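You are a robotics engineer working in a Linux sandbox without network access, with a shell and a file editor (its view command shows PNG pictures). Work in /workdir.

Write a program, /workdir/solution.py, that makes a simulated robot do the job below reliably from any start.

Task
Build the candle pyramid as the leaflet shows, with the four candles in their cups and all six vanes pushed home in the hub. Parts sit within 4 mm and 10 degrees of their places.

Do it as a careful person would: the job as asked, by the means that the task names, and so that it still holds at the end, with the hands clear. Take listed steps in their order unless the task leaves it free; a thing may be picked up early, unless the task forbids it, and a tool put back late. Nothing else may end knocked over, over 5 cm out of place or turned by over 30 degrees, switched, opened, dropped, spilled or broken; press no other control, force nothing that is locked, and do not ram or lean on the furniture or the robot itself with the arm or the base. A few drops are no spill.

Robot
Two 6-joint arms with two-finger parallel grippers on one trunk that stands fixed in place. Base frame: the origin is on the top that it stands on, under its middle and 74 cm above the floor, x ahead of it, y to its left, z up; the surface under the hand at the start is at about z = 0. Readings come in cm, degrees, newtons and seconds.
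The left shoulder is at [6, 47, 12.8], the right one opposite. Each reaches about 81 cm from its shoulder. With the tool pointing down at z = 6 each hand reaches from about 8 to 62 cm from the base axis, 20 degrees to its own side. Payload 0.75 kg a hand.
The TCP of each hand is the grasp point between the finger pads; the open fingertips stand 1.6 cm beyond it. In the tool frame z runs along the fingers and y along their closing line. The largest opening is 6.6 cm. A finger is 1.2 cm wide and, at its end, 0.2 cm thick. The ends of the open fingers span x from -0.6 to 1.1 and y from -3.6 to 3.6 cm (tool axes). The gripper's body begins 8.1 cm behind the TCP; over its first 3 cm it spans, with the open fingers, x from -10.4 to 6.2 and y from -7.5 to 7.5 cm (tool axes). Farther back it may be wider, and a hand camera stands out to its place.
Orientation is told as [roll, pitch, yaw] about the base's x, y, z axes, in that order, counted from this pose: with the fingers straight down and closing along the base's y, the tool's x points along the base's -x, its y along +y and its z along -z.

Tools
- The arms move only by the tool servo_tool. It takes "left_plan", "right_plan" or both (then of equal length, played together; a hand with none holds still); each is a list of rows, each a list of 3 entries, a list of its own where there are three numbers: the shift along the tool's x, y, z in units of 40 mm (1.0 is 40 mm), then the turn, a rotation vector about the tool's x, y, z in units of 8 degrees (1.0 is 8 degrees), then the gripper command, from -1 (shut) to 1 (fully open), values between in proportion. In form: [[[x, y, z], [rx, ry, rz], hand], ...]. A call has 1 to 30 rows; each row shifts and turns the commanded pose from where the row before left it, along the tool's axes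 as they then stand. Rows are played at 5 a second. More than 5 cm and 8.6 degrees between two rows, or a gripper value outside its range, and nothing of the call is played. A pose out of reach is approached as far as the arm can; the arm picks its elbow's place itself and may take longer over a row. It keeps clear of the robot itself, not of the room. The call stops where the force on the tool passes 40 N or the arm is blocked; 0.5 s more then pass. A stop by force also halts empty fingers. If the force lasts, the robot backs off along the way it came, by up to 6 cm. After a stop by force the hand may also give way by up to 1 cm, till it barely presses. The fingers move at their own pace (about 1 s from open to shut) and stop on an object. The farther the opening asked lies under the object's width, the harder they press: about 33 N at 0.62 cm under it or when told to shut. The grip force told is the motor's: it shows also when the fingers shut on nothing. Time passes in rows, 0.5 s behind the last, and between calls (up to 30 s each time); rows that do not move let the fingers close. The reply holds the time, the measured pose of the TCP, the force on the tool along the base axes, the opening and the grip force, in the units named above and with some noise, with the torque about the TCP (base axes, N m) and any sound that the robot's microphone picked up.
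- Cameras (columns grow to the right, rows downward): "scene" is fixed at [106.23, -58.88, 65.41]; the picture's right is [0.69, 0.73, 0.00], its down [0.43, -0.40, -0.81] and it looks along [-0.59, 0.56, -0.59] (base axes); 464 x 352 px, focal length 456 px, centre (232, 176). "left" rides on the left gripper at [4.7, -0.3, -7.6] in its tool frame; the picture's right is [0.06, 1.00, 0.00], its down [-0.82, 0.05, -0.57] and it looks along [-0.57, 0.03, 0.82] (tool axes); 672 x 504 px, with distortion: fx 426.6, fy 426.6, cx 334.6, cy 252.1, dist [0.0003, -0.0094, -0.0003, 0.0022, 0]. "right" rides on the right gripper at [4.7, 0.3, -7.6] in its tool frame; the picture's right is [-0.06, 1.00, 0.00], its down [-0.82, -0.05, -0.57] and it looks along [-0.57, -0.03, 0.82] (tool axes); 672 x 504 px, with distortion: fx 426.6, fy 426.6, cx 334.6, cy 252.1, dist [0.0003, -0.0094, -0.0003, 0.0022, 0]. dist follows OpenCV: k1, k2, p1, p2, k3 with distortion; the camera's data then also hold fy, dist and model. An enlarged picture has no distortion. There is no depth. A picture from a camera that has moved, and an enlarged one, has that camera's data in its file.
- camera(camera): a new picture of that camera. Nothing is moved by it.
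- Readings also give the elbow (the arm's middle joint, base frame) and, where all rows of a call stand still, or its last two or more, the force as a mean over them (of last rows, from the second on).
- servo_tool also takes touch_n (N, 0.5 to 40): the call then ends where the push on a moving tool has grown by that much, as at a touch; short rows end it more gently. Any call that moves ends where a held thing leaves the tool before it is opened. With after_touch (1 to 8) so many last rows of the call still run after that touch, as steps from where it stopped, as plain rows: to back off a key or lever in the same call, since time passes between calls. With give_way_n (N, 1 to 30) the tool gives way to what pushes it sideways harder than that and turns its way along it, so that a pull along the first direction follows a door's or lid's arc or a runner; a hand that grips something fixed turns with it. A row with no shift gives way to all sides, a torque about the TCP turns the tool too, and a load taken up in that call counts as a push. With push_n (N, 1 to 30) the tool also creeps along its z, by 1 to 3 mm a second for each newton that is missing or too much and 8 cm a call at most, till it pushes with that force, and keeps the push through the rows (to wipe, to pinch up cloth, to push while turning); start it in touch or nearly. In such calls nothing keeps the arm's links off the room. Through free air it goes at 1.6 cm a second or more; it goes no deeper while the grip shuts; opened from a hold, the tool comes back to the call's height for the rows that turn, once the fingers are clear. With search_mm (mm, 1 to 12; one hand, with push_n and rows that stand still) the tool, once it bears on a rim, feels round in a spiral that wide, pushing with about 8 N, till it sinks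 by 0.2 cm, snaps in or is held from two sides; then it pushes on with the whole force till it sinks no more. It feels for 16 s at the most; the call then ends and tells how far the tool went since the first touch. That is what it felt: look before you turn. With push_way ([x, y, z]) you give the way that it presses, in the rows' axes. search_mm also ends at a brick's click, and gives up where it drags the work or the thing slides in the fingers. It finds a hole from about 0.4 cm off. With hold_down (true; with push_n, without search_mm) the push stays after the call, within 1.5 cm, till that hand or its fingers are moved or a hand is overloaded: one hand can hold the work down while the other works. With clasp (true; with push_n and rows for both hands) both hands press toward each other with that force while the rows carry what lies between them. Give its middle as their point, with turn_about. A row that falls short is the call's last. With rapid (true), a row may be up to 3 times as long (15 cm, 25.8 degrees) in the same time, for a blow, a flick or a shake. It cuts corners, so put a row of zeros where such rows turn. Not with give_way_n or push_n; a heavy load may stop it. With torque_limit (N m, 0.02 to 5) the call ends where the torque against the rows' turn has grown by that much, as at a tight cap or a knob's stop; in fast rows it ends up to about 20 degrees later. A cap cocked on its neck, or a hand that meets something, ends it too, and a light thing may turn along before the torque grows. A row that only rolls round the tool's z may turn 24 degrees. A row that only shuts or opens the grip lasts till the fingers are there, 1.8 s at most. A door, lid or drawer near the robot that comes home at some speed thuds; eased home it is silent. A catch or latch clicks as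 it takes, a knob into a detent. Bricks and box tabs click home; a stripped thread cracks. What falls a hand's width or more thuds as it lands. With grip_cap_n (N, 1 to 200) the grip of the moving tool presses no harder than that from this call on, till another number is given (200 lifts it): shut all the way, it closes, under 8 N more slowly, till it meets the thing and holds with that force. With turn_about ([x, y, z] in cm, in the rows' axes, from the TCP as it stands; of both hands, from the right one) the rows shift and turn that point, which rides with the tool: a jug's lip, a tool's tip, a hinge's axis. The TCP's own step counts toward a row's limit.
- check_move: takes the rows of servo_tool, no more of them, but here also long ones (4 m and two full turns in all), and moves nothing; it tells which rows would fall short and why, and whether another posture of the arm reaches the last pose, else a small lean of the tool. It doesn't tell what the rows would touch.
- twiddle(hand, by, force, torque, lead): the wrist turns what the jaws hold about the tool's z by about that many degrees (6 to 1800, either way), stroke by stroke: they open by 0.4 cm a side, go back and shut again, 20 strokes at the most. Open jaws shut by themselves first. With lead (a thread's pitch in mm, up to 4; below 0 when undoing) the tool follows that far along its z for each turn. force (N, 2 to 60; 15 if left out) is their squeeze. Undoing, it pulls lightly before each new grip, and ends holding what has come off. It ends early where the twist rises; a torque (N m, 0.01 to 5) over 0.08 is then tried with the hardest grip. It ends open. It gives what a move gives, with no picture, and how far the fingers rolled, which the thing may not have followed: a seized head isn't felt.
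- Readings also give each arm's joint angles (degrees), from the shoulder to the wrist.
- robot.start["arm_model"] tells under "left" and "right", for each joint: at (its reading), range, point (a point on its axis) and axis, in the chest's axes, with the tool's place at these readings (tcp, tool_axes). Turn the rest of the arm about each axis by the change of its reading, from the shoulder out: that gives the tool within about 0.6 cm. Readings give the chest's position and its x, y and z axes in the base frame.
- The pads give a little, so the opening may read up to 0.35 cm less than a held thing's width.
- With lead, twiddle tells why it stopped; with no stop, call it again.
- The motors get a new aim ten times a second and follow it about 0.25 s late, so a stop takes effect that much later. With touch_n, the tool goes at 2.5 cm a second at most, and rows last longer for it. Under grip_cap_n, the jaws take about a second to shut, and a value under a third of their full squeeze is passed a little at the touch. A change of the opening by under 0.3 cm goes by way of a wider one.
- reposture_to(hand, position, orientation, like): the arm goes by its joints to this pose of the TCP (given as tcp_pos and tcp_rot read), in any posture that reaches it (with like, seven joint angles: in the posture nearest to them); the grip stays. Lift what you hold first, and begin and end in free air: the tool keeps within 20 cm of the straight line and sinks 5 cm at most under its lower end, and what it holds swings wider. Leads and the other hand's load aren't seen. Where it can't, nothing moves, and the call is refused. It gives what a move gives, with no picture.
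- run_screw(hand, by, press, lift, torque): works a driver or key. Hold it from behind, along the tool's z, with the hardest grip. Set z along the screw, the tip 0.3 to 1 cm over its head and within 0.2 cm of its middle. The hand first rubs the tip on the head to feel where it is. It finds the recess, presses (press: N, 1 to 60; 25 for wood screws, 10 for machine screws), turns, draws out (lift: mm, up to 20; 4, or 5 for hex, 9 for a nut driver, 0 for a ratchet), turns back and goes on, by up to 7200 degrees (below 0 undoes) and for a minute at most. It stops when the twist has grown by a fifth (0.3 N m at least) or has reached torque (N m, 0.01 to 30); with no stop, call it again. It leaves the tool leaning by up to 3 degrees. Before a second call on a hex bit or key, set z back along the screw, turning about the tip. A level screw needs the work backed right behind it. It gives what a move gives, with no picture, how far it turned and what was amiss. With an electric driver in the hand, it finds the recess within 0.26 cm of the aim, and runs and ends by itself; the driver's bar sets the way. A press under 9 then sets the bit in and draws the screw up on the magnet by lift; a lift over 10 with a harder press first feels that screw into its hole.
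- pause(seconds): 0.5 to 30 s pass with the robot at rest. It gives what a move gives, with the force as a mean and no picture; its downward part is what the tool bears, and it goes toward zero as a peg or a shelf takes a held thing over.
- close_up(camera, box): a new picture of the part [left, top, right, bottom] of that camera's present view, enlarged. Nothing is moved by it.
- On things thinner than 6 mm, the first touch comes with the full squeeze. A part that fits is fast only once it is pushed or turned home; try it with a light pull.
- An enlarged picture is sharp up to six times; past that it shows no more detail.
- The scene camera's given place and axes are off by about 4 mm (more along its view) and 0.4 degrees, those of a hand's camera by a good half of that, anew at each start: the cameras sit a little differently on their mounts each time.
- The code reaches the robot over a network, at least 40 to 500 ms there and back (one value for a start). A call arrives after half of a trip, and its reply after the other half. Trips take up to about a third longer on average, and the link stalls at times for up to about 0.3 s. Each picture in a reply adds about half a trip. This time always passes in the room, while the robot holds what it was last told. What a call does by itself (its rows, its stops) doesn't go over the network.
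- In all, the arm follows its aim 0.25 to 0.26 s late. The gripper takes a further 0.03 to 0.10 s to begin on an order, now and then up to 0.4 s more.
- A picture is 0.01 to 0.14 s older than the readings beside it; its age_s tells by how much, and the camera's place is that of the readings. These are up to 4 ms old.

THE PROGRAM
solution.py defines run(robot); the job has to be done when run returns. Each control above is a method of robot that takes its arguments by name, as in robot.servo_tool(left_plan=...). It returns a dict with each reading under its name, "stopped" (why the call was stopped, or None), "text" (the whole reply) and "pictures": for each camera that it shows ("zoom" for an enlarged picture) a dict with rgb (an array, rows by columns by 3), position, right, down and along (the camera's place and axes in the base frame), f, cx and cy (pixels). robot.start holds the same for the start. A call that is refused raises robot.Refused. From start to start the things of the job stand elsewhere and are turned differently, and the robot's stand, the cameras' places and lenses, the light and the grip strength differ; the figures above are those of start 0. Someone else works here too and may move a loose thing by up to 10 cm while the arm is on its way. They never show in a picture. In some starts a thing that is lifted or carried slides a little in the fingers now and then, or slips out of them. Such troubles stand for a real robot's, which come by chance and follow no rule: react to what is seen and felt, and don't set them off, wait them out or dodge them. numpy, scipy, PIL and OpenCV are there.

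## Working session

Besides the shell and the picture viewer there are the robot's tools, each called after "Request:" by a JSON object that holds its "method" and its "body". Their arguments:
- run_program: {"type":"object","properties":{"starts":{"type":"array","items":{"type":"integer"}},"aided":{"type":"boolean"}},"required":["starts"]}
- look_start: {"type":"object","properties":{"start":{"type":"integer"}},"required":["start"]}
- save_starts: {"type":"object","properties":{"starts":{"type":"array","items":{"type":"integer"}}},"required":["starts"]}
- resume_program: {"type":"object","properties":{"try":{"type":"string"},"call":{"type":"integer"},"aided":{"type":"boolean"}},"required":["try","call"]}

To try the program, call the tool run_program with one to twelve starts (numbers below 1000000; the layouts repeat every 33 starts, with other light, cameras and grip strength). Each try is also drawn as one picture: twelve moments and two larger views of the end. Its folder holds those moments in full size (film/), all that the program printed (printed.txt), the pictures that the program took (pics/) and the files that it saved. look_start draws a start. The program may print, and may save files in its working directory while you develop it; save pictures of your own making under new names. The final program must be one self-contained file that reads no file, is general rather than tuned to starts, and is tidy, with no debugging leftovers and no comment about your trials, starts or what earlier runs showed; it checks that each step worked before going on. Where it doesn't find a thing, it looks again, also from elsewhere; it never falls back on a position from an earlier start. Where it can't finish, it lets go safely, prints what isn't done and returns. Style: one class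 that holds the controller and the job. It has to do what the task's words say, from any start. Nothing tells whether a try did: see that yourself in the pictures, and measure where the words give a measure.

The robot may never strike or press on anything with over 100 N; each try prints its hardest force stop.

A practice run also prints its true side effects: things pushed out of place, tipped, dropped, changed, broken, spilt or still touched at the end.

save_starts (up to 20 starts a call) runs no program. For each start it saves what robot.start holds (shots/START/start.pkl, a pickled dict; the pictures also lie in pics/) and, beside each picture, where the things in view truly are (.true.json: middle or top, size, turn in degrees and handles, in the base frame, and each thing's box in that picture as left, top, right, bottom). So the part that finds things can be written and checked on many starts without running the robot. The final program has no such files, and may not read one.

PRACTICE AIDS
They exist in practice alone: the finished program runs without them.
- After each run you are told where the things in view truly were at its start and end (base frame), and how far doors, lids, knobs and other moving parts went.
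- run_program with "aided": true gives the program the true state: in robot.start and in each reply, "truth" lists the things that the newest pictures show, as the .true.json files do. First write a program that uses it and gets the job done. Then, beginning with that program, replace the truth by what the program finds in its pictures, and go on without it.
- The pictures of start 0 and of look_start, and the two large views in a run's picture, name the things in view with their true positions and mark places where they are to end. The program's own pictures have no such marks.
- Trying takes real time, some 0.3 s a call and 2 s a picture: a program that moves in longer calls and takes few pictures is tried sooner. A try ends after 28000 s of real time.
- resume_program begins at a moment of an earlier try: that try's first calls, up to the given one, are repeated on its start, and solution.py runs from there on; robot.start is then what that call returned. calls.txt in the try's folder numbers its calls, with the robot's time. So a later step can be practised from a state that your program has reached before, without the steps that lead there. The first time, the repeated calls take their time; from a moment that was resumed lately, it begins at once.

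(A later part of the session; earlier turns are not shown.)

```bash
cd /workdir; cat resume.txt; cat exp/run1.py; cat exp/dev.py; df -h . | tail -1
```

```text
/workdir/runs/021_start0/ck_0203_vanetaken.pkl
SKIP = ()
def run(robot):
    b = start(robot)
    try:
        b.build()
    except Exception:
        LOG('CRASH', ' // '.join(l.strip() for l in traceback.format_exc().split('\n') if '~~' not in l and '^^' not in l)[-900:]); print('CRASH'); return
    b.finish()


# ================================================================ DEV HARNESS
import resource, io, pickle, time, os, sys, traceback, re
np.set_printoptions(precision=2, suppress=True, linewidth=220)
NAME={'pyramid foot':'foot','tree turntable':'turntable','turned post':'post','pyramid yoke':'yoke','brass shaft':'shaft','small beeswax candle':'candle','vane hub':'hub','pyramid vane':'vane'}
_S = Record(calls=0, t=0., out=None, pics=0, truth=None, t0=time.time())
def LOG(*a):
    if _S.out is None: _S.out = open('log.txt', 'a')
    a = [np.round(x, 2) if isinstance(x, (float, np.floating)) else x for x in a]
    print(f'[{_S.calls} {_S.t:.0f}s]', *[str(x).replace('\n', '') for x in a], file=_S.out, flush=True)
def draw(view, placed, slices, scale=1, colors=None):
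    im = cv2.resize(view.rgb, None, fx=scale, fy=scale, interpolation=cv2.INTER_CUBIC)
    for k, (m, T) in enumerate(placed):
        e = edge_points(view, m, T, slices, 1500, 4 / scale)
        if e is None: continue
        for u in project(view, carry(T, e.local)):
            u = (u + .5) * scale - .5
            im[min(int(round(u[1])), im.shape[0] - 1), min(int(round(u[0])), im.shape[1] - 1)] = colors[k] if colors else (0, 255, 255)
    return im
class Spy:
    def __init__(s, robot): s.r = robot; s.start = robot.start; s.Refused = robot.Refused
    def __getattr__(s, name):
        def call(**k):
            r = getattr(s.r, name)(**k); _S.calls += 1; _S.t = r.get('t', _S.t)
            if r.get('truth'): _S.truth = r['truth']
            extra = [l for l in r['text'].split('\n') if l.strip() and not re.match(r'(t:|left_|right_|chest|(left|right) joints allow|Picture|picture|hardest press|stops so far)', l)]
            if name not in ('camera', 'close_up') and (extra or r['stopped']): LOG('TEXT', name, r['stopped'], ' | '.join(extra)[:400])
            return r
        return call
def _globals():
    g = {}
    for k in KINDS:
        g['k' + k.name] = k; g['m' + k.name] = k.model
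    return g
class _P(pickle.Pickler):
    def persistent_id(s, o):
        if isinstance(o, Spy): return 'robot'
        if o is Record: return 'Record'
        if isinstance(o, Record):
            for n, v in _globals().items():
                if v is o: return n
def checkpoint(b, tag):
    d = dict(b.__dict__); d['reply'] = None
    with open(f'ck_{_S.calls:04d}_{tag}.pkl', 'wb') as f: _P(f).dump(d)
def restore(path, robot):
    class U(pickle.Unpickler):
        def persistent_load(s, n): return robot if n == 'robot' else Record if n == 'Record' else _globals()[n]
    b = Dev.__new__(Dev); b.__dict__.update(U(open(path, 'rb')).load())
    return b
class Dev(PyramidBuilder):
    def picture(self, camera, points=None):
        self.flush()
        q0 = [a.q for a in self.arms]
        v = super().picture(camera, points)
        for a, q in zip(self.arms, q0):
            if VERBOSE and np.abs(a.q - q).max() > .08: LOG('  crept', a.name, a.q - q)
        _S.view = v, camera, [], _S.calls
        return v
    def flush(self):
        if getattr(_S, 'view', None) and _S.view[2]:
            v, c, L, n = _S.view; os.makedirs('ov', exist_ok=True)
            eye = inverse(self.place(c))
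            if _S.calls == n:
                sl0 = gather_slices([(m, eye @ T) for m, T in self.solids([a for a in self.arms if a.camera is c]) + [(a.hand.model, self.place(a.hand)) for a in self.arms]])
                im = draw(v, [(b.model, self.relative(b, c)) for b, _, _ in L], sl0, 1, [{True: (0, 255, 255), False: (255, 0, 0), None: (255, 255, 0)}[r] for _, r, _ in L])
                cv2.imwrite(f'ov/{n:04d}_{c.name}.jpg', im[..., ::-1], [1, 93])
            LOG('  look', c.name, f'f{v.f:.0f}', ' '.join(t for *_, t in L))
        _S.view = None
    def try_fit(self, *a, **k):
        r = super().try_fit(*a, **k); _S.fits = getattr(_S, 'fits', [])[-3:] + [r]
        return r
    def take_fit(self, r):
        _S.taken = r; super().take_fit(r)
    def track(self, view, camera, body, *a, **k):
        _S.fits = []; ok = super().track(view, camera, body, *a, **k); r = _S.taken if ok else _S.fits[0]
        if getattr(_S, 'view', None) and r is not None:
            pre = '' if r is _S.fits[0] else f'{_S.fits[0].score:.2f}>' + '>' * (_S.fits.index(r) - 1)
            _S.view[2].append((body, ok, f"{body.name[:4]}{ {True:'+',False:'-',None:'?'}[ok]}{pre}{r.score:.2f}/z{norm(r.z):.1f}/s{r.share:.1f}".replace('0.', '.')))
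        return ok
    def look(self, *a, **k):
        r = super().look(*a, **k); self.flush(); return r
    def play(self, *a, **k):
        self.flush(); return super().play(*a, **k)
    def compare(self, bodies=None):
        if not _S.truth: return
        out = ''
        for b in bodies or self.parts:
            c = carry(self.place(b), b.model.middle); ts = [t for t in _S.truth if NAME.get(t['name']) == b.name]
            if ts and b.known:
                t = min(ts, key=lambda t: norm(c - t['centre'])); out += f"{b.name} " + (f"{t['centre']} t{t['tilt']} " if bodies else '') + f"d{np.round(c - t['centre'], 2)} | "
        LOG('TRUTH', out)
    def watch(self, arm, seat, stage, *a, **k):
        r = super().watch(arm, seat, stage, *a, **k); self.compare([*stage[1], arm.held]); return r
    def review(self, bodies):
        try: return super().review(bodies)
        finally: self.compare(bodies[-2:]); LOG('MISFIT', ' '.join(f'{b.name[:2]}{self.misfit(b, b.seat):.1f}' for b in bodies if b.seat))
    def plan_seats(self):
        super().plan_seats(); self.seats = [s for s in self.seats if s.kind.name not in SKIP]
    def start_up(self):
        super().start_up(); self.flush(); self.compare()
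def LOG_STEP(b):
    b.flush(); n = sum(s.part is not None for s in b.seats)
    t, b.last_trouble = b.last_trouble, str(b.last_trouble); checkpoint(b, str(n))
    LOG('STEP', n, 'cpu', round(time.process_time()), 'real', round(time.time() - _S.t0), 'MB', resource.getrusage(0).ru_maxrss // 1024)
def start(robot):
    spy = Spy(robot); LOG('start')
    if robot.start['t'] > .5:
        path = open('/workdir/resume.txt').read().strip(); b = restore(path, spy); _S.calls = int(os.path.basename(path)[3:7])
        b.read(robot.start)
    else:
        b = Dev(spy)
    return b
VERBOSE = False
SKIP = ()
/dev/vda        252G   11G   71G  13% /
```

Request:
{"method": "run_program", "body": {"starts": [51,55,56,58,62,64,65,81,94,86,92,47], "aided": true}}

```text
start 51: the program ran to its end; ended at 1304 s after 900 calls; force stops 0; side effects: none; picture: runs/033_start51/film.png
truly, at the start (base frame, cm): pyramid foot middle [47.9, -5.6, 2.9], turned 89.0 degrees; tree turntable middle [65.8, -28.7, 3.8], turned -93.0 degrees; turned post middle [52.4, -37.2, 2.2], turned 69.0 degrees; turned post middle [57.4, -37.3, 2.2], turned 69.0 degrees; pyramid yoke middle [64.7, -0.1, 2.0], turned 96.0 degrees; brass shaft middle [46.5, -32.6, 2.6], turned 179.0 degrees; small beeswax candle middle [39.3, -41.5, 4.3], turned 89.0 degrees; small beeswax candle middle [39.4, -36.7, 4.3], turned 89.0 degrees; small beeswax candle middle [39.5, -31.9, 4.3], turned 89.0 degrees; small beeswax candle middle [39.6, -27.1, 4.3], turned 89.0 degrees; vane hub middle [29.7, -36.2, 3.0], turned -66.0 degrees; pyramid vane middle [44.3, 7.9, 2.1], turned 89.0 degrees; pyramid vane middle [44.4, 14.1, 2.1], turned 89.0 degrees; pyramid vane middle [44.5, 20.3, 2.1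], turned 89.0 degrees; pyramid vane middle [44.6, 26.5, 2.1], turned 89.0 degrees; pyramid vane middle [58.4, 13.9, 2.1], turned 89.0 degrees
truly, at the end (base frame, cm): pyramid foot middle [47.9, -5.6, 2.9], turned 89.0 degrees; tree turntable middle [47.9, -5.6, 5.4], turned -90.0 degrees; turned post middle [48.0, 0.5, 10.0], turned 89.0 degrees; turned post middle [47.8, -11.9, 10.0], turned 89.0 degrees; pyramid yoke middle [48.0, -5.7, 16.1], turned 89.0 degrees; brass shaft middle [47.9, -5.6, 11.5], turned 34.0 degrees; small beeswax candle middle [52.7, -1.1, 5.9], turned 161.0 degrees; small beeswax candle middle [43.2, -10.3, 5.9], turned -75.0 degrees; small beeswax candle middle [52.6, -10.4, 5.9], turned -74.0 degrees; small beeswax candle middle [43.3, -0.9, 5.9], turned 53.0 degrees; vane hub middle [48.0, -5.7, 20.6], turned -7.0 degrees; pyramid vane middle [50.3, -11.3, 21.2], turned -157.0 degrees; pyramid vane middle [54.0, -6.5, 21.2], turned -98.0 degrees; pyramid vane middle [51.8, -0.9, 21.2], turned -37.0 degrees; pyramid vane middle [45.8, -0.1, 21.3], turned 23.0 degrees; pyramid vane middle [44.4, -10.4, 21.3], turned 143.0 degrees
The pyramid is built.

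start 55: the program ran to its end; ended at 1624 s after 956 calls; force stops 0; side effects: none; picture: runs/033_start55/film.png
truly, at the start (base frame, cm): pyramid foot middle [44.1, 7.1, 2.9], turned 7.0 degrees; tree turntable middle [59.4, -8.9, 3.8], turned 91.0 degrees; turned post middle [54.1, -24.5, 2.2], turned 14.0 degrees; turned post middle [59.1, -24.4, 2.2], turned 14.0 degrees; pyramid yoke middle [63.6, 4.2, 2.0], turned 80.0 degrees; brass shaft middle [48.1, -20.1, 2.6], turned -179.0 degrees; small beeswax candle middle [41.2, -29.2, 4.3], turned 91.0 degrees; small beeswax candle middle [41.1, -24.4, 4.3], turned 91.0 degrees; small beeswax candle middle [41.1, -19.6, 4.3], turned 91.0 degrees; small beeswax candle middle [41.0, -14.8, 4.3], turned 91.0 degrees; vane hub middle [44.7, -38.2, 3.0], turned -153.0 degrees; pyramid vane middle [44.8, 20.4, 2.1], turned 91.0 degrees; pyramid vane middle [44.7, 26.6, 2.1], turned 91.0 degrees; pyramid vane middle [44.6, 32.8, 2.1], turned 91.0 degrees; pyramid vane middle [44.6, 39.0, 2.1], turned 91.0 degrees; pyramid vane middle [58.7, 26.8, 2.1], turned 91.0 degrees
truly, at the end (base frame, cm): pyramid foot middle [44.2, 7.1, 2.9], turned 7.0 degrees; tree turntable middle [44.2, 7.1, 5.4], turned -172.0 degrees; turned post middle [50.3, 7.8, 10.0], turned 98.0 degrees; turned post middle [38.0, 6.3, 10.0], turned -171.0 degrees; pyramid yoke middle [44.3, 7.0, 16.1], turned -173.0 degrees; brass shaft middle [44.2, 7.0, 11.5], turned 93.0 degrees; small beeswax candle middle [48.3, 12.3, 5.9], turned 137.0 degrees; small beeswax candle middle [40.1, 1.9, 5.9], turned 162.0 degrees; small beeswax candle middle [49.4, 3.0, 5.9], turned 152.0 degrees; small beeswax candle middle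 [39.0, 11.1, 5.9], turned 131.0 degrees; vane hub middle [44.2, 6.9, 20.6], turned -150.0 degrees; pyramid vane middle [49.5, 9.8, 21.3], turned -60.0 degrees; pyramid vane middle [49.5, 3.8, 21.2], turned -119.0 degrees; pyramid vane middle [44.4, 0.9, 21.4], turned -174.0 degrees; pyramid vane middle [39.0, 9.9, 21.4], turned 62.0 degrees; pyramid vane middle [44.3, 12.9, 21.3], turned 0.0 degrees
The pyramid is built.

start 56: the program ran to its end; ended at 1204 s after 791 calls; force stops 0; side effects: none; picture: runs/033_start56/film.png
truly, at the start (base frame, cm): pyramid foot middle [48.4, -10.5, 2.9], turned -2.0 degrees; tree turntable middle [67.5, -36.0, 3.8], turned 98.0 degrees; turned post middle [54.7, -35.7, 2.2], turned 64.0 degrees; turned post middle [59.7, -35.5, 2.2], turned 64.0 degrees; pyramid yoke middle [62.3, -3.9, 2.0], turned 92.0 degrees; brass shaft middle [48.6, -31.3, 2.6], turned -178.0 degrees; small beeswax candle middle [41.8, -40.5, 4.3], turned 92.0 degrees; small beeswax candle middle [41.7, -35.7, 4.3], turned 92.0 degrees; small beeswax candle middle [41.5, -30.9, 4.3], turned 92.0 degrees; small beeswax candle middle [41.4, -26.1, 4.3], turned 92.0 degrees; vane hub middle [40.9, -48.5, 3.0], turned 112.0 degrees; pyramid vane middle [44.6, 9.1, 2.1], turned 92.0 degrees; pyramid vane middle [44.4, 15.3, 2.1], turned 92.0 degrees; pyramid vane middle [44.3, 21.5, 2.1], turned 92.0 degrees; pyramid vane middle [44.1, 27.7, 2.1], turned 92.0 degrees; pyramid vane middle [58.4, 15.7, 2.1], turned 92.0 degrees
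truly, at the end (base frame, cm): pyramid foot middle [48.4, -10.5, 2.9], turned -2.0 degrees; tree turntable middle [48.4, -10.5, 5.4], turned 179.0 degrees; turned post middle [42.2, -10.3, 10.0], turned 88.0 degrees; turned post middle [54.6, -10.7, 10.0], turned 89.0 degrees; pyramid yoke middle [48.5, -10.5, 16.1], turned -2.0 degrees; brass shaft middle [48.4, -10.5, 11.5], turned 68.0 degrees; small beeswax candle middle [53.2, -6.1, 5.9], turned -137.0 degrees; small beeswax candle middle [43.6, -15.0, 5.9], turned -63.0 degrees; small beeswax candle middle [43.9, -5.6, 5.9], turned 149.0 degrees; small beeswax candle middle [52.9, -15.3, 5.9], turned 145.0 degrees; vane hub middle [48.5, -10.4, 20.6], turned -83.0 degrees; pyramid vane middle [43.6, -14.0, 21.3], turned 127.0 degrees; pyramid vane middle [49.1, -16.4, 21.3], turned -173.0 degrees; pyramid vane middle [53.4, -6.9, 21.2], turned -54.0 degrees; pyramid vane middle [43.0, -8.1, 21.4], turned 69.0 degrees; pyramid vane middle [54.0, -12.9, 21.2], turned -114.0 degrees
The pyramid is built.

start 58: the program ran to its end; ended at 1236 s after 914 calls; force stops 0; side effects: none; picture: runs/033_start58/film.png
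truly, at the start (base frame, cm): pyramid foot middle [48.4, 4.8, 2.9], turned 92.0 degrees; tree turntable middle [58.1, -10.8, 3.8], turned -134.0 degrees; turned post middle [54.3, -26.5, 2.2], turned 25.0 degrees; turned post middle [59.3, -26.4, 2.2], turned 25.0 degrees; pyramid yoke middle [65.1, 12.8, 2.0], turned -63.0 degrees; brass shaft middle [48.2, -22.2, 2.6], turned -178.0 degrees; small beeswax candle middle [41.4, -31.4, 4.3], turned 92.0 degrees; small beeswax candle middle [41.3, -26.6, 4.3], turned 92.0 degrees; small beeswax candle middle [41.1, -21.8, 4.3], turned 92.0 degrees; small beeswax candle middle [41.0, -17.0, 4.3], turned 92.0 degrees; vane hub middle [41.3, -9.9, 4.4], turned 92.0 degrees; pyramid vane middle [44.2, 18.2, 2.1], turned 92.0 degrees; pyramid vane middle [44.0, 24.4, 2.1], turned 92.0 degrees; pyramid vane middle [43.8, 30.6, 2.1], turned 92.0 degrees; pyramid vane middle [43.6, 36.8, 2.1], turned 92.0 degrees; pyramid vane middle [58.0, 24.8, 2.1], turned 92.0 degrees
truly, at the end (base frame, cm): pyramid foot middle [48.3, 4.8, 2.9], turned 92.0 degrees; tree turntable middle [48.4, 4.8, 5.4], turned -89.0 degrees; turned post middle [48.6, -1.4, 10.0], turned 92.0 degrees; turned post middle [48.2, 11.0, 10.0], turned 91.0 degrees; pyramid yoke middle [48.4, 4.9, 16.1], turned -88.0 degrees; brass shaft middle [48.4, 4.9, 11.5], turned 33.0 degrees; small beeswax candle middle [53.2, 0.3, 5.9], turned 73.0 degrees; small beeswax candle middle [52.9, 9.6, 5.9], turned 92.0 degrees; small beeswax candle middle [43.8, 0.0, 5.9], turned 41.0 degrees; small beeswax candle middle [43.6, 9.3, 5.9], turned 31.0 degrees; vane hub middle [48.5, 5.0, 20.6], turned -25.0 degrees; pyramid vane middle [53.9, 2.4, 21.2], turned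 -115.0 degrees; pyramid vane middle [53.5, 8.4, 21.1], turned -56.0 degrees; pyramid vane middle [48.0, 11.0, 21.2], turned 4.0 degrees; pyramid vane middle [43.5, 1.6, 21.4], turned 126.0 degrees; pyramid vane middle [48.9, -1.0, 21.3], turned -175.0 degrees
The pyramid is built.

start 62: the program ran to its end; ended at 1038 s after 731 calls; force stops 0; side effects: none; picture: runs/033_start62/film.png
truly, at the start (base frame, cm): pyramid foot middle [48.1, 5.9, 2.9], turned 89.0 degrees; tree turntable middle [61.7, -12.8, 3.8], turned -7.0 degrees; turned post middle [52.8, -25.6, 2.2], turned 43.0 degrees; turned post middle [57.8, -25.7, 2.2], turned 43.0 degrees; pyramid yoke middle [61.6, 5.8, 2.0], turned 89.0 degrees; brass shaft middle [46.9, -21.1, 2.6], turned 179.0 degrees; small beeswax candle middle [39.8, -30.0, 4.3], turned 89.0 degrees; small beeswax candle middle [39.8, -25.2, 4.3], turned 89.0 degrees; small beeswax candle middle [39.9, -20.4, 4.3], turned 89.0 degrees; small beeswax candle middle [39.9, -15.6, 4.3], turned 89.0 degrees; vane hub middle [46.6, -38.3, 3.0], turned -120.0 degrees; pyramid vane middle [44.5, 19.5, 2.1], turned 89.0 degrees; pyramid vane middle [44.5, 25.7, 2.1], turned 89.0 degrees; pyramid vane middle [44.6, 31.9, 2.1], turned 89.0 degrees; pyramid vane middle [44.7, 38.1, 2.1], turned 89.0 degrees; pyramid vane middle [58.5, 25.5, 2.1], turned 89.0 degrees
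truly, at the end (base frame, cm): pyramid foot middle [48.2, 5.9, 2.9], turned 89.0 degrees; tree turntable middle [48.2, 6.0, 5.4], turned 88.0 degrees; turned post middle [48.3, 12.1, 10.0], turned 89.0 degrees; turned post middle [48.1, -0.3, 10.0], turned 90.0 degrees; pyramid yoke middle [48.3, 5.8, 16.1], turned 89.0 degrees; brass shaft middle [48.2, 5.9, 11.5], turned 52.0 degrees; small beeswax candle middle [43.4, 1.4, 5.9], turned -69.0 degrees; small beeswax candle middle [52.8, 1.2, 5.9], turned -115.0 degrees; small beeswax candle middle [43.6, 10.7, 5.9], turned -163.0 degrees; small beeswax candle middle [52.9, 10.5, 5.9], turned 68.0 degrees; vane hub middle [48.4, 5.7, 20.6], turned 18.0 degrees; pyramid vane middle [47.4, -0.2, 21.3], turned 174.0 degrees; pyramid vane middle [49.7, 11.6, 21.3], turned -12.0 degrees; pyramid vane middle [42.7, 3.9, 21.3], turned 109.0 degrees; pyramid vane middle [43.9, 9.6, 21.5], turned 52.0 degrees; pyramid vane middle [54.2, 7.5, 21.2], turned -72.0 degrees
The pyramid is built.

start 64: the program ran to its end; ended at 1426 s after 787 calls; force stops 0; side effects: none; picture: runs/033_start64/film.png
truly, at the start (base frame, cm): pyramid foot middle [47.7, 3.1, 2.9], turned 91.0 degrees; tree turntable middle [60.2, -12.3, 3.8], turned 32.0 degrees; turned post middle [53.1, -28.4, 2.2], turned 39.0 degrees; turned post middle [58.1, -28.3, 2.2], turned 39.0 degrees; pyramid yoke middle [61.2, 3.3, 2.0], turned 91.0 degrees; brass shaft middle [47.1, -23.9, 2.6], turned -179.0 degrees; small beeswax candle middle [40.2, -33.0, 4.3], turned 91.0 degrees; small beeswax candle middle [40.1, -28.2, 4.3], turned 91.0 degrees; small beeswax candle middle [40.1, -23.4, 4.3], turned 91.0 degrees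; small beeswax candle middle [40.0, -18.6, 4.3], turned 91.0 degrees; vane hub middle [37.4, -41.1, 3.0], turned -134.0 degrees; pyramid vane middle [43.8, 16.5, 2.1], turned 91.0 degrees; pyramid vane middle [43.7, 22.7, 2.1], turned 91.0 degrees; pyramid vane middle [43.6, 28.9, 2.1], turned 91.0 degrees; pyramid vane middle [43.5, 35.1, 2.1], turned 91.0 degrees; pyramid vane middle [57.7, 22.9, 2.1], turned 91.0 degrees
truly, at the end (base frame, cm): pyramid foot middle [47.7, 3.1, 2.9], turned 91.0 degrees; tree turntable middle [47.7, 3.1, 5.4], turned 91.0 degrees; turned post middle [47.8, -3.2, 10.0], turned 89.0 degrees; turned post middle [47.7, 9.2, 10.0], turned 89.0 degrees; pyramid yoke middle [47.8, 3.0, 16.1], turned 91.0 degrees; brass shaft middle [47.7, 3.0, 11.5], turned 52.0 degrees; small beeswax candle middle [43.2, -1.6, 5.9], turned -150.0 degrees; small beeswax candle middle [52.5, -1.5, 5.9], turned -98.0 degrees; small beeswax candle middle [43.1, 7.7, 5.9], turned -160.0 degrees; small beeswax candle middle [52.4, 7.8, 5.9], turned 84.0 degrees; vane hub middle [47.8, 2.8, 20.6], turned -178.0 degrees; pyramid vane middle [41.8, 2.6, 21.4], turned 95.0 degrees; pyramid vane middle [53.8, 2.9, 21.2], turned -89.0 degrees; pyramid vane middle [50.7, 8.1, 21.3], turned -28.0 degrees; pyramid vane middle [44.6, 7.9, 21.4], turned 35.0 degrees; pyramid vane middle [50.9, -2.4, 21.1], turned -149.0 degrees
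The pyramid is built.

start 65: the program ran to its end; ended at 1093 s after 731 calls; force stops 0; side effects: none; picture: runs/033_start65/film.png
truly, at the start (base frame, cm): pyramid foot middle [49.3, 3.8, 2.9], turned 91.0 degrees; tree turntable middle [68.2, -13.1, 3.8], turned 79.0 degrees; turned post middle [54.6, -27.6, 2.2], turned 37.0 degrees; turned post middle [59.6, -27.6, 2.2], turned 37.0 degrees; pyramid yoke middle [66.3, 4.9, 2.0], turned 87.0 degrees; brass shaft middle [48.6, -23.2, 2.6], turned -179.0 degrees; small beeswax candle middle [41.6, -32.2, 4.3], turned 91.0 degrees; small beeswax candle middle [41.6, -27.4, 4.3], turned 91.0 degrees; small beeswax candle middle [41.5, -22.6, 4.3], turned 91.0 degrees; small beeswax candle middle [41.5, -17.8, 4.3], turned 91.0 degrees; vane hub middle [41.9, -10.7, 4.4], turned 91.0 degrees; pyramid vane middle [45.3, 17.3, 2.1], turned 91.0 degrees; pyramid vane middle [45.3, 23.5, 2.1], turned 91.0 degrees; pyramid vane middle [45.2, 29.7, 2.1], turned 91.0 degrees; pyramid vane middle [45.2, 35.9, 2.1], turned 91.0 degrees; pyramid vane middle [59.3, 23.6, 2.1], turned 91.0 degrees
truly, at the end (base frame, cm): pyramid foot middle [49.3, 3.9, 2.9], turned 91.0 degrees; tree turntable middle [49.3, 3.9, 5.4], turned 90.0 degrees; turned post middle [49.4, -2.4, 10.0], turned 90.0 degrees; turned post middle [49.2, 10.0, 10.0], turned 90.0 degrees; pyramid yoke middle [49.3, 3.8, 16.1], turned 90.0 degrees; brass shaft middle [49.3, 3.8, 11.5], turned 79.0 degrees; small beeswax candle middle [54.0, -0.7, 5.9], turned 71.0 degrees; small beeswax candle middle [54.0, 8.6, 5.9], turned 102.0 degrees; small beeswax candle middle [44.7, -0.8, 5.9], turned 63.0 degrees; small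 beeswax candle middle [44.6, 8.5, 5.9], turned 29.0 degrees; vane hub middle [49.5, 3.8, 20.6], turned -120.0 degrees; pyramid vane middle [46.6, -1.6, 21.4], turned 157.0 degrees; pyramid vane middle [52.6, 8.9, 21.2], turned -31.0 degrees; pyramid vane middle [46.6, 9.1, 21.3], turned 30.0 degrees; pyramid vane middle [43.4, 3.9, 21.3], turned 90.0 degrees; pyramid vane middle [55.5, 3.7, 21.2], turned -89.0 degrees
The pyramid is built.

start 81: the program ran to its end; ended at 1361 s after 764 calls; force stops 0; side effects: none; picture: runs/033_start81/film.png
truly, at the start (base frame, cm): pyramid foot middle [46.1, -3.1, 2.9], turned -3.0 degrees; tree turntable middle [63.6, -12.5, 3.8], turned -80.0 degrees; turned post middle [54.0, -34.7, 2.2], turned 37.0 degrees; turned post middle [59.0, -34.7, 2.2], turned 37.0 degrees; pyramid yoke middle [63.8, 10.2, 2.0], turned -6.0 degrees; brass shaft middle [48.0, -30.2, 2.6], turned -180.0 degrees; small beeswax candle middle [41.0, -39.2, 4.3], turned 90.0 degrees; small beeswax candle middle [41.0, -34.4, 4.3], turned 90.0 degrees; small beeswax candle middle [41.0, -29.6, 4.3], turned 90.0 degrees; small beeswax candle middle [41.0, -24.8, 4.3], turned 90.0 degrees; vane hub middle [63.8, 1.1, 4.4], turned -147.0 degrees; pyramid vane middle [45.1, 10.3, 2.1], turned 90.0 degrees; pyramid vane middle [45.1, 16.5, 2.1], turned 90.0 degrees; pyramid vane middle [45.1, 22.7, 2.1], turned 90.0 degrees; pyramid vane middle [45.1, 28.9, 2.1], turned 90.0 degrees; pyramid vane middle [59.1, 16.5, 2.1], turned 90.0 degrees
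truly, at the end (base frame, cm): pyramid foot middle [46.1, -3.1, 2.9], turned -3.0 degrees; tree turntable middle [46.2, -3.1, 5.4], turned -1.0 degrees; turned post middle [52.4, -3.4, 10.0], turned 88.0 degrees; turned post middle [40.0, -2.8, 10.0], turned 87.0 degrees; pyramid yoke middle [46.2, -3.0, 16.1], turned -3.0 degrees; brass shaft middle [46.2, -3.1, 11.5], turned 72.0 degrees; small beeswax candle middle [41.3, -7.6, 5.9], turned -42.0 degrees; small beeswax candle middle [41.7, 1.7, 5.9], turned 58.0 degrees; small beeswax candle middle [50.6, -8.0, 5.9], turned 142.0 degrees; vane hub middle [46.4, -3.0, 20.6], turned 19.0 degrees; pyramid vane middle [40.7, -4.9, 21.4], turned 110.0 degrees; pyramid vane middle [50.9, -6.9, 21.2], turned -131.0 degrees; pyramid vane middle [52.1, -1.0, 21.1], turned -71.0 degrees; pyramid vane middle [41.9, 1.0, 21.3], turned 49.0 degrees; pyramid vane middle [45.2, -8.9, 21.3], turned 170.0 degrees; pyramid vane middle [47.6, 3.0, 21.2], turned -11.0 degrees
The pyramid is built.

start 94: the program ran to its end; ended at 806 s after 406 calls; force stops 0; side effects: none; picture: runs/033_start94/film.png
truly, at the start (base frame, cm): pyramid foot middle [52.6, -6.4, 2.9], turned -110.0 degrees; tree turntable middle [72.7, -21.7, 3.8], turned 168.0 degrees; turned post middle [58.7, -32.1, 2.2], turned 57.0 degrees; turned post middle [63.7, -32.1, 2.2], turned 57.0 degrees; pyramid yoke middle [67.2, 12.2, 2.0], turned 177.0 degrees; brass shaft middle [52.7, -27.7, 2.6], turned -179.0 degrees; small beeswax candle middle [45.8, -36.7, 4.3], turned 91.0 degrees; small beeswax candle middle [45.7, -31.9, 4.3], turned 91.0 degrees; small beeswax candle middle [45.7, -27.1, 4.3], turned 91.0 degrees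; small beeswax candle middle [45.6, -22.3, 4.3], turned 91.0 degrees; vane hub middle [38.1, -39.6, 3.0], turned 88.0 degrees; pyramid vane middle [49.5, 12.8, 2.1], turned 91.0 degrees; pyramid vane middle [49.4, 19.0, 2.1], turned 91.0 degrees; pyramid vane middle [49.3, 25.2, 2.1], turned 91.0 degrees; pyramid vane middle [49.3, 31.4, 2.1], turned 91.0 degrees; pyramid vane middle [63.4, 19.1, 2.1], turned 91.0 degrees
truly, at the end (base frame, cm): pyramid foot middle [52.1, -6.0, 2.9], turned -119.0 degrees; tree turntable middle [52.2, -6.0, 5.4], turned -118.0 degrees; turned post middle [49.2, -11.5, 10.0], turned 61.0 degrees; turned post middle [55.1, -0.6, 10.0], turned 62.0 degrees; pyramid yoke middle [52.1, -5.9, 16.1], turned 61.0 degrees; brass shaft middle [52.2, -6.0, 11.5], turned 46.0 degrees; small beeswax candle middle [58.5, -4.1, 5.9], turned 77.0 degrees; small beeswax candle middle [45.7, -31.9, 4.3], turned 91.0 degrees; small beeswax candle middle [45.7, -27.1, 4.3], turned 91.0 degrees; small beeswax candle middle [45.6, -22.3, 4.3], turned 91.0 degrees; vane hub middle [38.1, -39.6, 3.0], turned 88.0 degrees; pyramid vane middle [49.5, 12.8, 2.1], turned 91.0 degrees; pyramid vane middle [49.4, 19.0, 2.1], turned 91.0 degrees; pyramid vane middle [49.3, 25.2, 2.1], turned 91.0 degrees; pyramid vane middle [49.3, 31.4, 2.1], turned 91.0 degrees; pyramid vane middle [63.4, 19.1, 2.1], turned 91.0 degrees
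Not done: candle, candle, candle, hub, vane, vane, vane, vane, vane, vane. Last trouble: no hand can bring the candle to its seat.

start 86: the program ran to its end; ended at 1478 s after 779 calls; force stops 0; side effects: none; picture: runs/033_start86/film.png
truly, at the start (base frame, cm): pyramid foot middle [49.2, -8.4, 2.9], turned 76.0 degrees; tree turntable middle [66.6, -20.7, 3.8], turned 108.0 degrees; turned post middle [57.9, -34.1, 2.2], turned 22.0 degrees; turned post middle [62.9, -34.2, 2.2], turned 22.0 degrees; pyramid yoke middle [67.2, -2.8, 2.0], turned 89.0 degrees; brass shaft middle [52.1, -29.4, 2.6], turned 179.0 degrees; small beeswax candle middle [44.8, -38.3, 4.3], turned 89.0 degrees; small beeswax candle middle [44.9, -33.5, 4.3], turned 89.0 degrees; small beeswax candle middle [45.1, -28.7, 4.3], turned 89.0 degrees; small beeswax candle middle [45.2, -23.9, 4.3], turned 89.0 degrees; vane hub middle [38.3, -32.8, 3.0], turned -106.0 degrees; pyramid vane middle [50.3, 11.1, 2.1], turned 89.0 degrees; pyramid vane middle [50.4, 17.3, 2.1], turned 89.0 degrees; pyramid vane middle [50.6, 23.5, 2.1], turned 89.0 degrees; pyramid vane middle [50.7, 29.7, 2.1], turned 89.0 degrees; pyramid vane middle [64.4, 17.0, 2.1], turned 89.0 degrees
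truly, at the end (base frame, cm): pyramid foot middle [49.2, -8.3, 2.9], turned 76.0 degrees; tree turntable middle [49.4, -8.4, 5.6], turned 77.0 degrees; turned post middle [51.2, -2.6, 10.0], turned 75.0 degrees; turned post middle [48.2, -14.6, 10.0], turned 75.0 degrees; pyramid yoke middle [50.3, -8.9, 16.1], turned 76.0 degrees; brass shaft middle [49.9, -8.8, 11.5], turned 99.0 degrees; small beeswax candle middle [54.9, -4.9, 5.9], turned 88.0 degrees; small beeswax candle middle [52.6, -14.0, 5.9], turned 65.0 degrees; small beeswax candle middle [45.8, -2.7, 5.9], turned 33.0 degrees; small beeswax candle middle [43.6, -11.8, 5.9], turned 34.0 degrees; vane hub middle [50.8, -9.3, 20.5], turned 156.0 degrees; pyramid vane middle [50.4, -3.3, 21.6], turned 8.0 degrees; pyramid vane middle [56.3, -11.6, 20.5], turned -114.0 degrees; pyramid vane middle [51.8, -15.2, 20.9], turned -168.0 degrees; pyramid vane middle [46.1, -12.9, 21.6], turned 132.0 degrees; pyramid vane middle [55.8, -5.8, 20.8], turned -57.0 degrees
Not done: vane. Last trouble: the left arm cannot go straight there.

start 92: the program ran to its end; ended at 1168 s after 839 calls; force stops 0; side effects: none; picture: runs/033_start92/film.png
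truly, at the start (base frame, cm): pyramid foot middle [42.8, 6.0, 2.9], turned -2.0 degrees; tree turntable middle [34.8, -31.4, 3.5], turned -177.0 degrees; turned post middle [54.4, -25.1, 2.2], turned 16.0 degrees; turned post middle [59.4, -25.1, 2.2], turned 16.0 degrees; pyramid yoke middle [62.3, 6.5, 2.0], turned 91.0 degrees; brass shaft middle [48.4, -20.8, 2.6], turned -179.0 degrees; small beeswax candle middle [41.5, -29.9, 4.3], turned 91.0 degrees; small beeswax candle middle [41.4, -25.1, 4.3], turned 91.0 degrees; small beeswax candle middle [41.4, -20.3, 4.3], turned 91.0 degrees; small beeswax candle middle [41.3, -15.5, 4.3], turned 91.0 degrees; vane hub middle [61.0, -8.1, 4.4], turned -111.0 degrees; pyramid vane middle [44.8, 19.7, 2.1], turned 91.0 degrees; pyramid vane middle [44.7, 25.9, 2.1], turned 91.0 degrees; pyramid vane middle [44.6, 32.1, 2.1], turned 91.0 degrees; pyramid vane middle [44.4, 38.3, 2.1], turned 91.0 degrees; pyramid vane middle [58.7, 26.1, 2.1], turned 91.0 degrees
truly, at the end (base frame, cm): pyramid foot middle [42.9, 6.1, 2.9], turned -2.0 degrees; tree turntable middle [42.9, 6.0, 5.4], turned 8.0 degrees; turned post middle [49.1, 5.8, 10.0], turned 87.0 degrees; turned post middle [36.7, 6.3, 10.0], turned 87.0 degrees; pyramid yoke middle [42.9, 6.0, 16.1], turned 178.0 degrees; brass shaft middle [42.9, 6.0, 11.5], turned 99.0 degrees; small beeswax candle middle [38.0, 1.6, 5.9], turned 167.0 degrees; small beeswax candle middle [47.4, 1.2, 5.9], turned 144.0 degrees; small beeswax candle middle [38.4, 10.8, 5.9], turned 80.0 degrees; small beeswax candle middle [47.7, 10.5, 5.9], turned 36.0 degrees; vane hub middle [42.9, 6.0, 20.6], turned 134.0 degrees; pyramid vane middle [48.8, 7.3, 21.2], turned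 -76.0 degrees; pyramid vane middle [47.1, 1.6, 21.2], turned -136.0 degrees; pyramid vane middle [41.5, 0.1, 21.4], turned 170.0 degrees; pyramid vane middle [38.8, 10.2, 21.4], turned 46.0 degrees; pyramid vane middle [44.7, 11.7, 21.3], turned -16.0 degrees
The pyramid is built.

start 47: the program ran to its end; ended at 1330 s after 965 calls; force stops 0; side effects: none; picture: runs/033_start47/film.png
truly, at the start (base frame, cm): pyramid foot middle [49.6, 4.4, 2.9], turned 91.0 degrees; tree turntable middle [67.5, -22.2, 3.8], turned -178.0 degrees; turned post middle [54.9, -27.1, 2.2], turned 62.0 degrees; turned post middle [59.9, -27.0, 2.2], turned 62.0 degrees; pyramid yoke middle [65.0, -11.3, 2.0], turned -27.0 degrees; brass shaft middle [48.9, -22.6, 2.6], turned -179.0 degrees; small beeswax candle middle [42.0, -31.7, 4.3], turned 91.0 degrees; small beeswax candle middle [41.9, -26.9, 4.3], turned 91.0 degrees; small beeswax candle middle [41.9, -22.1, 4.3], turned 91.0 degrees; small beeswax candle middle [41.8, -17.3, 4.3], turned 91.0 degrees; vane hub middle [33.5, -23.6, 2.4], turned -84.0 degrees; pyramid vane middle [45.7, 17.9, 2.1], turned 91.0 degrees; pyramid vane middle [45.6, 24.1, 2.1], turned 91.0 degrees; pyramid vane middle [45.6, 30.3, 2.1], turned 91.0 degrees; pyramid vane middle [45.5, 36.5, 2.1], turned 91.0 degrees; pyramid vane middle [59.6, 24.2, 2.1], turned 91.0 degrees
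truly, at the end (base frame, cm): pyramid foot middle [49.6, 4.4, 2.9], turned 91.0 degrees; tree turntable middle [49.6, 4.4, 5.4], turned -91.0 degrees; turned post middle [49.7, -1.8, 10.0], turned 92.0 degrees; turned post middle [49.6, 10.6, 10.0], turned 90.0 degrees; pyramid yoke middle [49.7, 4.5, 16.1], turned 91.0 degrees; brass shaft middle [49.6, 4.4, 11.5], turned 59.0 degrees; small beeswax candle middle [54.3, -0.2, 5.9], turned 80.0 degrees; small beeswax candle middle [45.0, -0.3, 5.9], turned -70.0 degrees; small beeswax candle middle [54.3, 9.1, 5.9], turned 96.0 degrees; small beeswax candle middle [44.9, 9.0, 5.9], turned -22.0 degrees; vane hub middle [49.7, 4.4, 20.6], turned -30.0 degrees; pyramid vane middle [54.9, 1.4, 21.2], turned -120.0 degrees; pyramid vane middle [55.0, 7.4, 21.2], turned -60.0 degrees; pyramid vane middle [49.8, 10.5, 21.2], turned 0.0 degrees; pyramid vane middle [44.5, 1.4, 21.4], turned 122.0 degrees; pyramid vane middle [49.7, -1.6, 21.3], turned -180.0 degrees
Not done: yoke. Last trouble: the vane does not go in.
```

```bash
cd /workdir; for s in 51 55 56 58 62 64 65 81 94 86 92 47; do echo "== $s"; grep -E "TROUBLE|LOST|CRASH|TEXT|foot turn|review|route is hard" runs/033_start$s/log.txt | cut -c1-200 | head -24; done
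```

```text
== 51
[554 833s] LOST vane [58.26 20.33  2.11]
[554 833s] TROUBLE the vane is not where it was
[702 980s] review hub (True, True, True) 2.33
[741 1050s] TEXT servo_tool None the left upper arm leant on something, up to 23 N
[745 1052s] TEXT servo_tool None the left upper arm leant on something, up to 23 N
[745 1052s] TROUBLE the left arm cannot go straight there
[765 1077s] LOST yoke [48.83 -5.69 16.12]
[788 1113s] TROUBLE no hand can bring the yoke to its seat
[879 1264s] review post (None, None, None) 0.54
[886 1278s] review yoke (False, None, True) 1.39
[891 1286s] review candle (None, None, None) 0.11
== 55
[57 129s] TEXT servo_tool stopped in row 14 (right hand): the held thing left the tool; the commanded pose is now the measured one stopped in row 14 (right hand): the held thing left the tool; the com
[57 129s] LOST post [ 56.35 -11.4   15.63]
[59 131s] TROUBLE the post slipped out of the fingers
[260 488s] route is hard left 1 [2.75 0.61] 15
[260 488s] route is hard left 1 [2.75 0.61] 29
[265 500s] TEXT servo_tool None the left upper arm leant on something, up to 10 N
[463 853s] review candle (None, None, None) 0.2
[571 1007s] TROUBLE the vane does not go in
[824 1373s] review hub (True, True, True) 3.23
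[880 1469s] review hub (True, True, True) 4.01
[927 1556s] review yoke (True, True, True) 1.02
[947 1598s] review candle (False, None, None) 0.19
== 56
[584 906s] review hub (True, True, True) 1.25
[643 999s] review hub (True, True, True) 1.34
== 58
[228 357s] route is hard left 1 [1.86 0.8 ] 12
[390 607s] review candle (None, None, None) 0.32
[790 1066s] TROUBLE the vane does not go in
[892 1190s] review candle (None, None, None) 0.21
== 62
[207 316s] route is hard left 1 [2.75 0.59] 16
== 64
[117 230s] TEXT servo_tool stopped in row 10 (left hand): the held thing left the tool; the commanded pose is now the measured one stopped in row 10 (left hand): the held thing left the tool; the comm
[117 230s] LOST yoke [56.78  3.89 17.57]
[119 232s] TROUBLE the yoke slipped out of the fingers
[220 422s] route is hard left 1 [2.75 0.32] 16
[220 422s] route is hard left 1 [2.75 0.32] 30
[606 1075s] review hub (True, True, True) 1.48
[707 1274s] TROUBLE the left arm cannot go straight there
[756 1354s] review yoke (True, True, True) 1.73
[778 1399s] review post (None, None, None) 0.24
== 65
[228 369s] route is hard left 1 [1.31 0.72] 13
[559 810s] review hub (True, True, True) 1.56
[601 876s] review hub (True, True, True) 1.39
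[709 1049s] review candle (None, None, None) 0.25
== 81
[382 723s] review shaft (None, None, None) 0.33
[424 797s] review candle (None, None, None) 0.24
[604 1050s] review hub (True, True, True) 1.18
[647 1135s] review hub (True, True, True) 1.08
[712 1256s] route is hard left 1 [1.52 1.59] 15
[712 1256s] route is hard left 1 [1.52 1.59] 24
[712 1256s] route is hard left 0.7 [1.52 1.59] 36
[721 1283s] route is hard left 1 [1.28 1.5 ] 1
[721 1283s] route is hard left 1 [1.28 1.5 ] 1
[721 1283s] route is hard left 0.7 [1.28 1.5 ] 1
== 94
[23 50s] foot turn [ 0.    0.    0.    0.   -0.   -0.24]
[301 542s] TROUBLE no hand can bring the candle to its seat
[320 597s] TROUBLE no hand can bring the candle to its seat
[339 638s] TROUBLE no hand can bring the candle to its seat
[361 683s] TROUBLE no hand can bring the candle to its seat
[383 728s] TROUBLE no hand can bring the candle to its seat
[405 774s] TROUBLE no hand can bring the candle to its seat
== 86
[205 424s] route is hard right 1 [ 2.01 -0.17] 16
[205 424s] route is hard right 1 [ 2.01 -0.17] 26
[205 424s] route is hard right 0.7 [ 2.01 -0.17] 40
[488 944s] TEXT servo_tool None the left upper arm leant on something, up to 7 N
[563 1065s] TROUBLE the left arm cannot go straight there
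[622 1161s] review hub (True, True, True) 1.47
[672 1258s] review hub (True, True, True) 1.5
== 92
[60 114s] LOST post [ 59.69 -25.11   2.19]
[60 114s] TROUBLE the post is not where it was
[582 810s] TROUBLE the vane does not go in
[652 882s] review hub (True, True, True) 1.8
[699 951s] review hub (True, True, True) 1.28
[746 1016s] review hub (True, True, True) 1.25
[807 1099s] review candle (None, None, None) 0.45
[830 1141s] review candle (None, None, None) 0.64
== 47
[27 77s] LOST yoke [ 65.69 -11.05   1.42]
[27 77s] TROUBLE the yoke is not where it was
[292 453s] route is hard left 1 [1.55 0.69] 13
[600 888s] review hub (True, True, True) 1.26
[730 1041s] TROUBLE the vane does not go in
[958 1309s] review yoke (True, None, True) 1.15
```

```bash
cd /workdir && grep -l "leant" runs/03*/log.txt; grep -h "leant" runs/03*/log.txt | cut -c1-160; echo; awk -F'[][ ]' '$2>=728 && $2<=790' runs/033_start51/log.txt | cut -c1-220 | head -70; cat src/a_kin.py
```

```text
runs/033_start51/log.txt
runs/033_start55/log.txt
runs/033_start86/log.txt
[741 1050s] TEXT servo_tool None the left upper arm leant on something, up to 23 N
[745 1052s] TEXT servo_tool None the left upper arm leant on something, up to 23 N
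[265 500s] TEXT servo_tool None the left upper arm leant on something, up to 10 N
[488 944s] TEXT servo_tool None the left upper arm leant on something, up to 7 N

[729 1035s]   look left f427 hub+.80/z.5/s.3 vane+.76/z.3/s.7
[730 1035s]   look scene f2226 hub+.92/z1.3/s.5 vane+.90/z1.0/s.8
[730 1035s]   doubt [0.03 0.05 0.07]
[732 1040s]   look right f771 hub+.76/z1.7/s.4 vane+.85/z2.2/s.8
[732 1040s]   doubt [0.02 0.04 0.04]
[732 1040s] TRUTH hub [49.3, -5.8, 20.6] t6 d[-0.13  0.16  0.  ] | vane [47.2, -0.2, 21.6] t85 d[-6.65 -4.07  1.45] | 
[734 1042s]   home_in [-0.06  0.03 -0.24]
[736 1044s]   home_in [-0.11  0.09 -0.47]
[738 1046s]   home_in [-0.18  0.11 -0.76]
[740 1048s]   home_in [-0.09  0.29 -0.49]
[741 1050s] TEXT servo_tool None the left upper arm leant on something, up to 23 N
[741 1050s] peck vane 1.3 [0.88 0.86] [-12.6, 15.1, -5.1]
[742 1050s]   look left f427 hub+.81/z3.5/s.2 vane+.72/z.3/s.7
[743 1050s]   look scene f2227 hub+.90/z5.0/s.5 vane+.91/z2.9/s.7
[744 1050s]   look right f813 hub+.78/z1.9/s.4 vane+.88/z2.0/s.8
[744 1050s]   doubt [0.02 0.04 0.04]
[744 1050s] TRUTH hub [49.9, -5.8, 20.6] t8 d[-0.14  0.11  0.02] | vane [48.3, -0.1, 21.6] t84 d[-5.42 -4.09  1.49] | 
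[744 1050s] seen [1.42 0.65]
[745 1052s] TEXT servo_tool None the left upper arm leant on something, up to 23 N
[745 1052s] TROUBLE the left arm cannot go straight there
[745 1052s] STEP 15 cpu 198 real 2423 MB 218
[749 1064s] rotor [1.79] 48.04
[749 1064s]   look scene f1300 hub+.85/z1.6/s.5 vane+.86/z1.4/s.7 vane+.98/z1.4/s.7 vane+.98/z1.1/s.6 vane+.97/z1.2/s.7 vane+.93/z.6/s.8
[760 1064s]   look scene f371 foot+.88/z.6/s.4 turn+.89/z1.8/s.4 post+.84/z2.6/s.4 post+.86/z2.6/s.5 yoke-.57/z3.4/s.4 shaf?.85/z.9/s.0 cand+.90/z.6/s.7 cand+.86/z.6/s.6 cand?.68/z.3/s.2 cand+.88/z.6/s.7 hub+.92/z.8/s.5 
[761 1064s]   look scene f2227 yoke-.43/z2.6/s.4
[763 1074s]   look right f661 yoke-.38/z2.2/s.5
[765 1077s]   look right f1034 yoke+.42>>.85/z4.0/s.6
[765 1077s] LOST yoke [48.83 -5.69 16.12]
[779 1097s]   look right f427 foot+.81/z1.3/s.5 turn+.85/z2.8/s.3 post+.69/z2.4/s.8 cand+.72/z.2/s.4 cand+.82/z.5/s.6 cand+.89/z.6/s.4 cand+.87/z1.5/s.7 hub+.82/z.9/s.3 vane+.65/z.9/s.4 vane+.95/z.9/s.4 vane+.97/z.3/s.6 
[779 1097s] STEP 14 cpu 212 real 2527 MB 218
[781 1106s]   look left f427 vane+.91/z1.0/s.7
[782 1106s]   look scene f2227 vane?.74/z.6/s.1
[783 1109s]   home_in [ 0.14 -0.01 -0.19]
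[787 1113s]   look left f427 vane+.96/z1.3/s.7
[788 1113s]   look scene f2227 vane+.92/z1.2/s.4
[788 1113s] STEP 14 cpu 214 real 2556 MB 218
[788 1113s] TROUBLE no hand can bring the yoke to its seat
[788 1113s] STEP 14 cpu 295 real 2664 MB 218


# ---------------------------------------------------------------- the arm's joints

UPPER_ARM, ELBOW_OFFSET, FOREARM, HAND_LENGTH = 30., 5.955, 30., 19.97
JOINT_LOW = np.array([-130, -70, 23, -140, 12, -168.])
JOINT_HIGH = np.array([130, 66, 150, 140, 120, 168.])
JOINT_COMFORT = np.array([10, 8, 25, 20, 22, 12.])
FRICTION = np.array([.13, .63, .42, .15, .17, .2])  # how far a moving joint trails its command
SAG = np.array([0, .5, .48, 0, .15, 0])
JOINT_AXES = (2, 1, 1, 2, 1, 2)
JOINT_OFFSETS = np.array([(0, 0, 0), (0, 0, 0), (ELBOW_OFFSET, 0, UPPER_ARM), (0, 0, FOREARM), (0, 0, 0), (0, 0, 0)])


def joint_frames(shoulder, q):
    """The frames after each of the six joints and the tool's, for one posture or a stack of them."""
    q = np.radians(q)
    frames, T = [], shift(*shoulder)
    for k, (axis, offset) in enumerate(zip(JOINT_AXES, JOINT_OFFSETS)):
        a, b = (axis + 1) % 3, (axis + 2) % 3
        step = np.tile(shift(*offset), q.shape[:-1] + (1, 1))
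        step[..., a, a] = step[..., b, b] = np.cos(q[..., k])
        step[..., b, a] = np.sin(q[..., k])
        step[..., a, b] = -step[..., b, a]
        T = T @ step
        frames.append(T)
    return frames + [T @ shift(z=HAND_LENGTH)]


def tool_pose(shoulder, q):
    return joint_frames(shoulder, q)[-1]


def joint_twists(frames):
    """The tool's twist for one radian of each joint, as columns."""
    axes = np.array([T[:3, axis] for T, axis in zip(frames, JOINT_AXES)])
    return np.concatenate([cross(np.array([T[:3, 3] for T in frames[:6]]), axes), axes], 1).T


def joint_angles(shoulder, T):
    """The joints for one tool pose or a stack of them, elbow up and wrist bent down; NaN out of reach."""
    x, y, z = np.moveaxis(T[..., :3, 3] - HAND_LENGTH * T[..., :3, 2] - shoulder, -1, 0)
    upper, reach = np.hypot(UPPER_ARM, ELBOW_OFFSET), np.sqrt(x * x + y * y + z * z)
    reach = np.where((reach > 12) & (reach < upper + FOREARM), reach, np.nan)
    lean = np.arctan2(ELBOW_OFFSET, UPPER_ARM)
    waist = np.arctan2(y, x)
    lift = np.arctan2(np.hypot(x, y), z) - lean - np.arccos((reach ** 2 + upper ** 2 - FOREARM ** 2) / (2 * upper * reach))
    elbow = lean + np.arccos((reach ** 2 - upper ** 2 - FOREARM ** 2) / (2 * upper * FOREARM))
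    c1, s1, c2, s2 = (f(angle)[..., None] for angle in (waist, lift + elbow) for f in (np.cos, np.sin))
    ahead, side = c1 * T[..., 0, :3] + s1 * T[..., 1, :3], c1 * T[..., 1, :3] - s1 * T[..., 0, :3]
    under, along = c2 * ahead - s2 * T[..., 2, :3], s2 * ahead + c2 * T[..., 2, :3]
    roll, twist = np.arctan2(side[..., 2], under[..., 2]), np.arctan2(along[..., 1], -along[..., 0])
    return np.degrees(np.stack([waist, lift, elbow, roll, np.arccos(np.clip(along[..., 2], -1, 1)), twist], -1))


def strain(q):
    """How awkward postures are: near full stretch, a straight wrist or a joint's end. Infinite beyond those."""
    room = np.minimum(q - JOINT_LOW, JOINT_HIGH - q)
    cost = (np.maximum(1 - room / JOINT_COMFORT, 0) ** 2).sum(-1) * 3 + (q[..., 3] / 90) ** 2 + (q[..., 5] / 250) ** 2
    return np.where((room > 0).all(-1), cost, np.inf)


def lag(q, way):
    """How far joints that have moved this way rest from their commands: below for weight, behind for friction."""
    lever = np.sin(np.radians(q[1] + 11)) * np.eye(6)[1]
    return SAG + .88 * lever - way * (FRICTION + .3 * lever)


def travel(change):
    """About how far the hand's parts go with a change of the joints."""
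    return norm(np.radians(change) * (60, 60, 45, 16, 22, 12))


def read_pose(reply, hand):
    roll, pitch, yaw = reply[hand + '_tcp_rot']
    return pose(turn(EZ, yaw) @ turn(EY, pitch) @ turn(EX, roll) @ np.diag([-1., 1, -1]), reply[hand + '_tcp_pos'])


def told_turn(T):
    """Roll, pitch and yaw as the readings tell them."""
    R = T[:3, :3] @ np.diag([-1., 1, -1])
    return [heading((R[2, 2], R[2, 1])), float(np.degrees(-np.arcsin(R[2, 0]))), heading(R[:, 0])]


def read_joints(reply, hand):
    """The six joint angles, the left arm's counted the same way round as the right arm's."""
    mirror = -1 if hand == 'left' else 1
    return np.array(reply[hand + '_joint angles'], float)[[0, 1, 3, 4, 5, 6]] * [mirror, 1, 1, mirror, 1, mirror]
```

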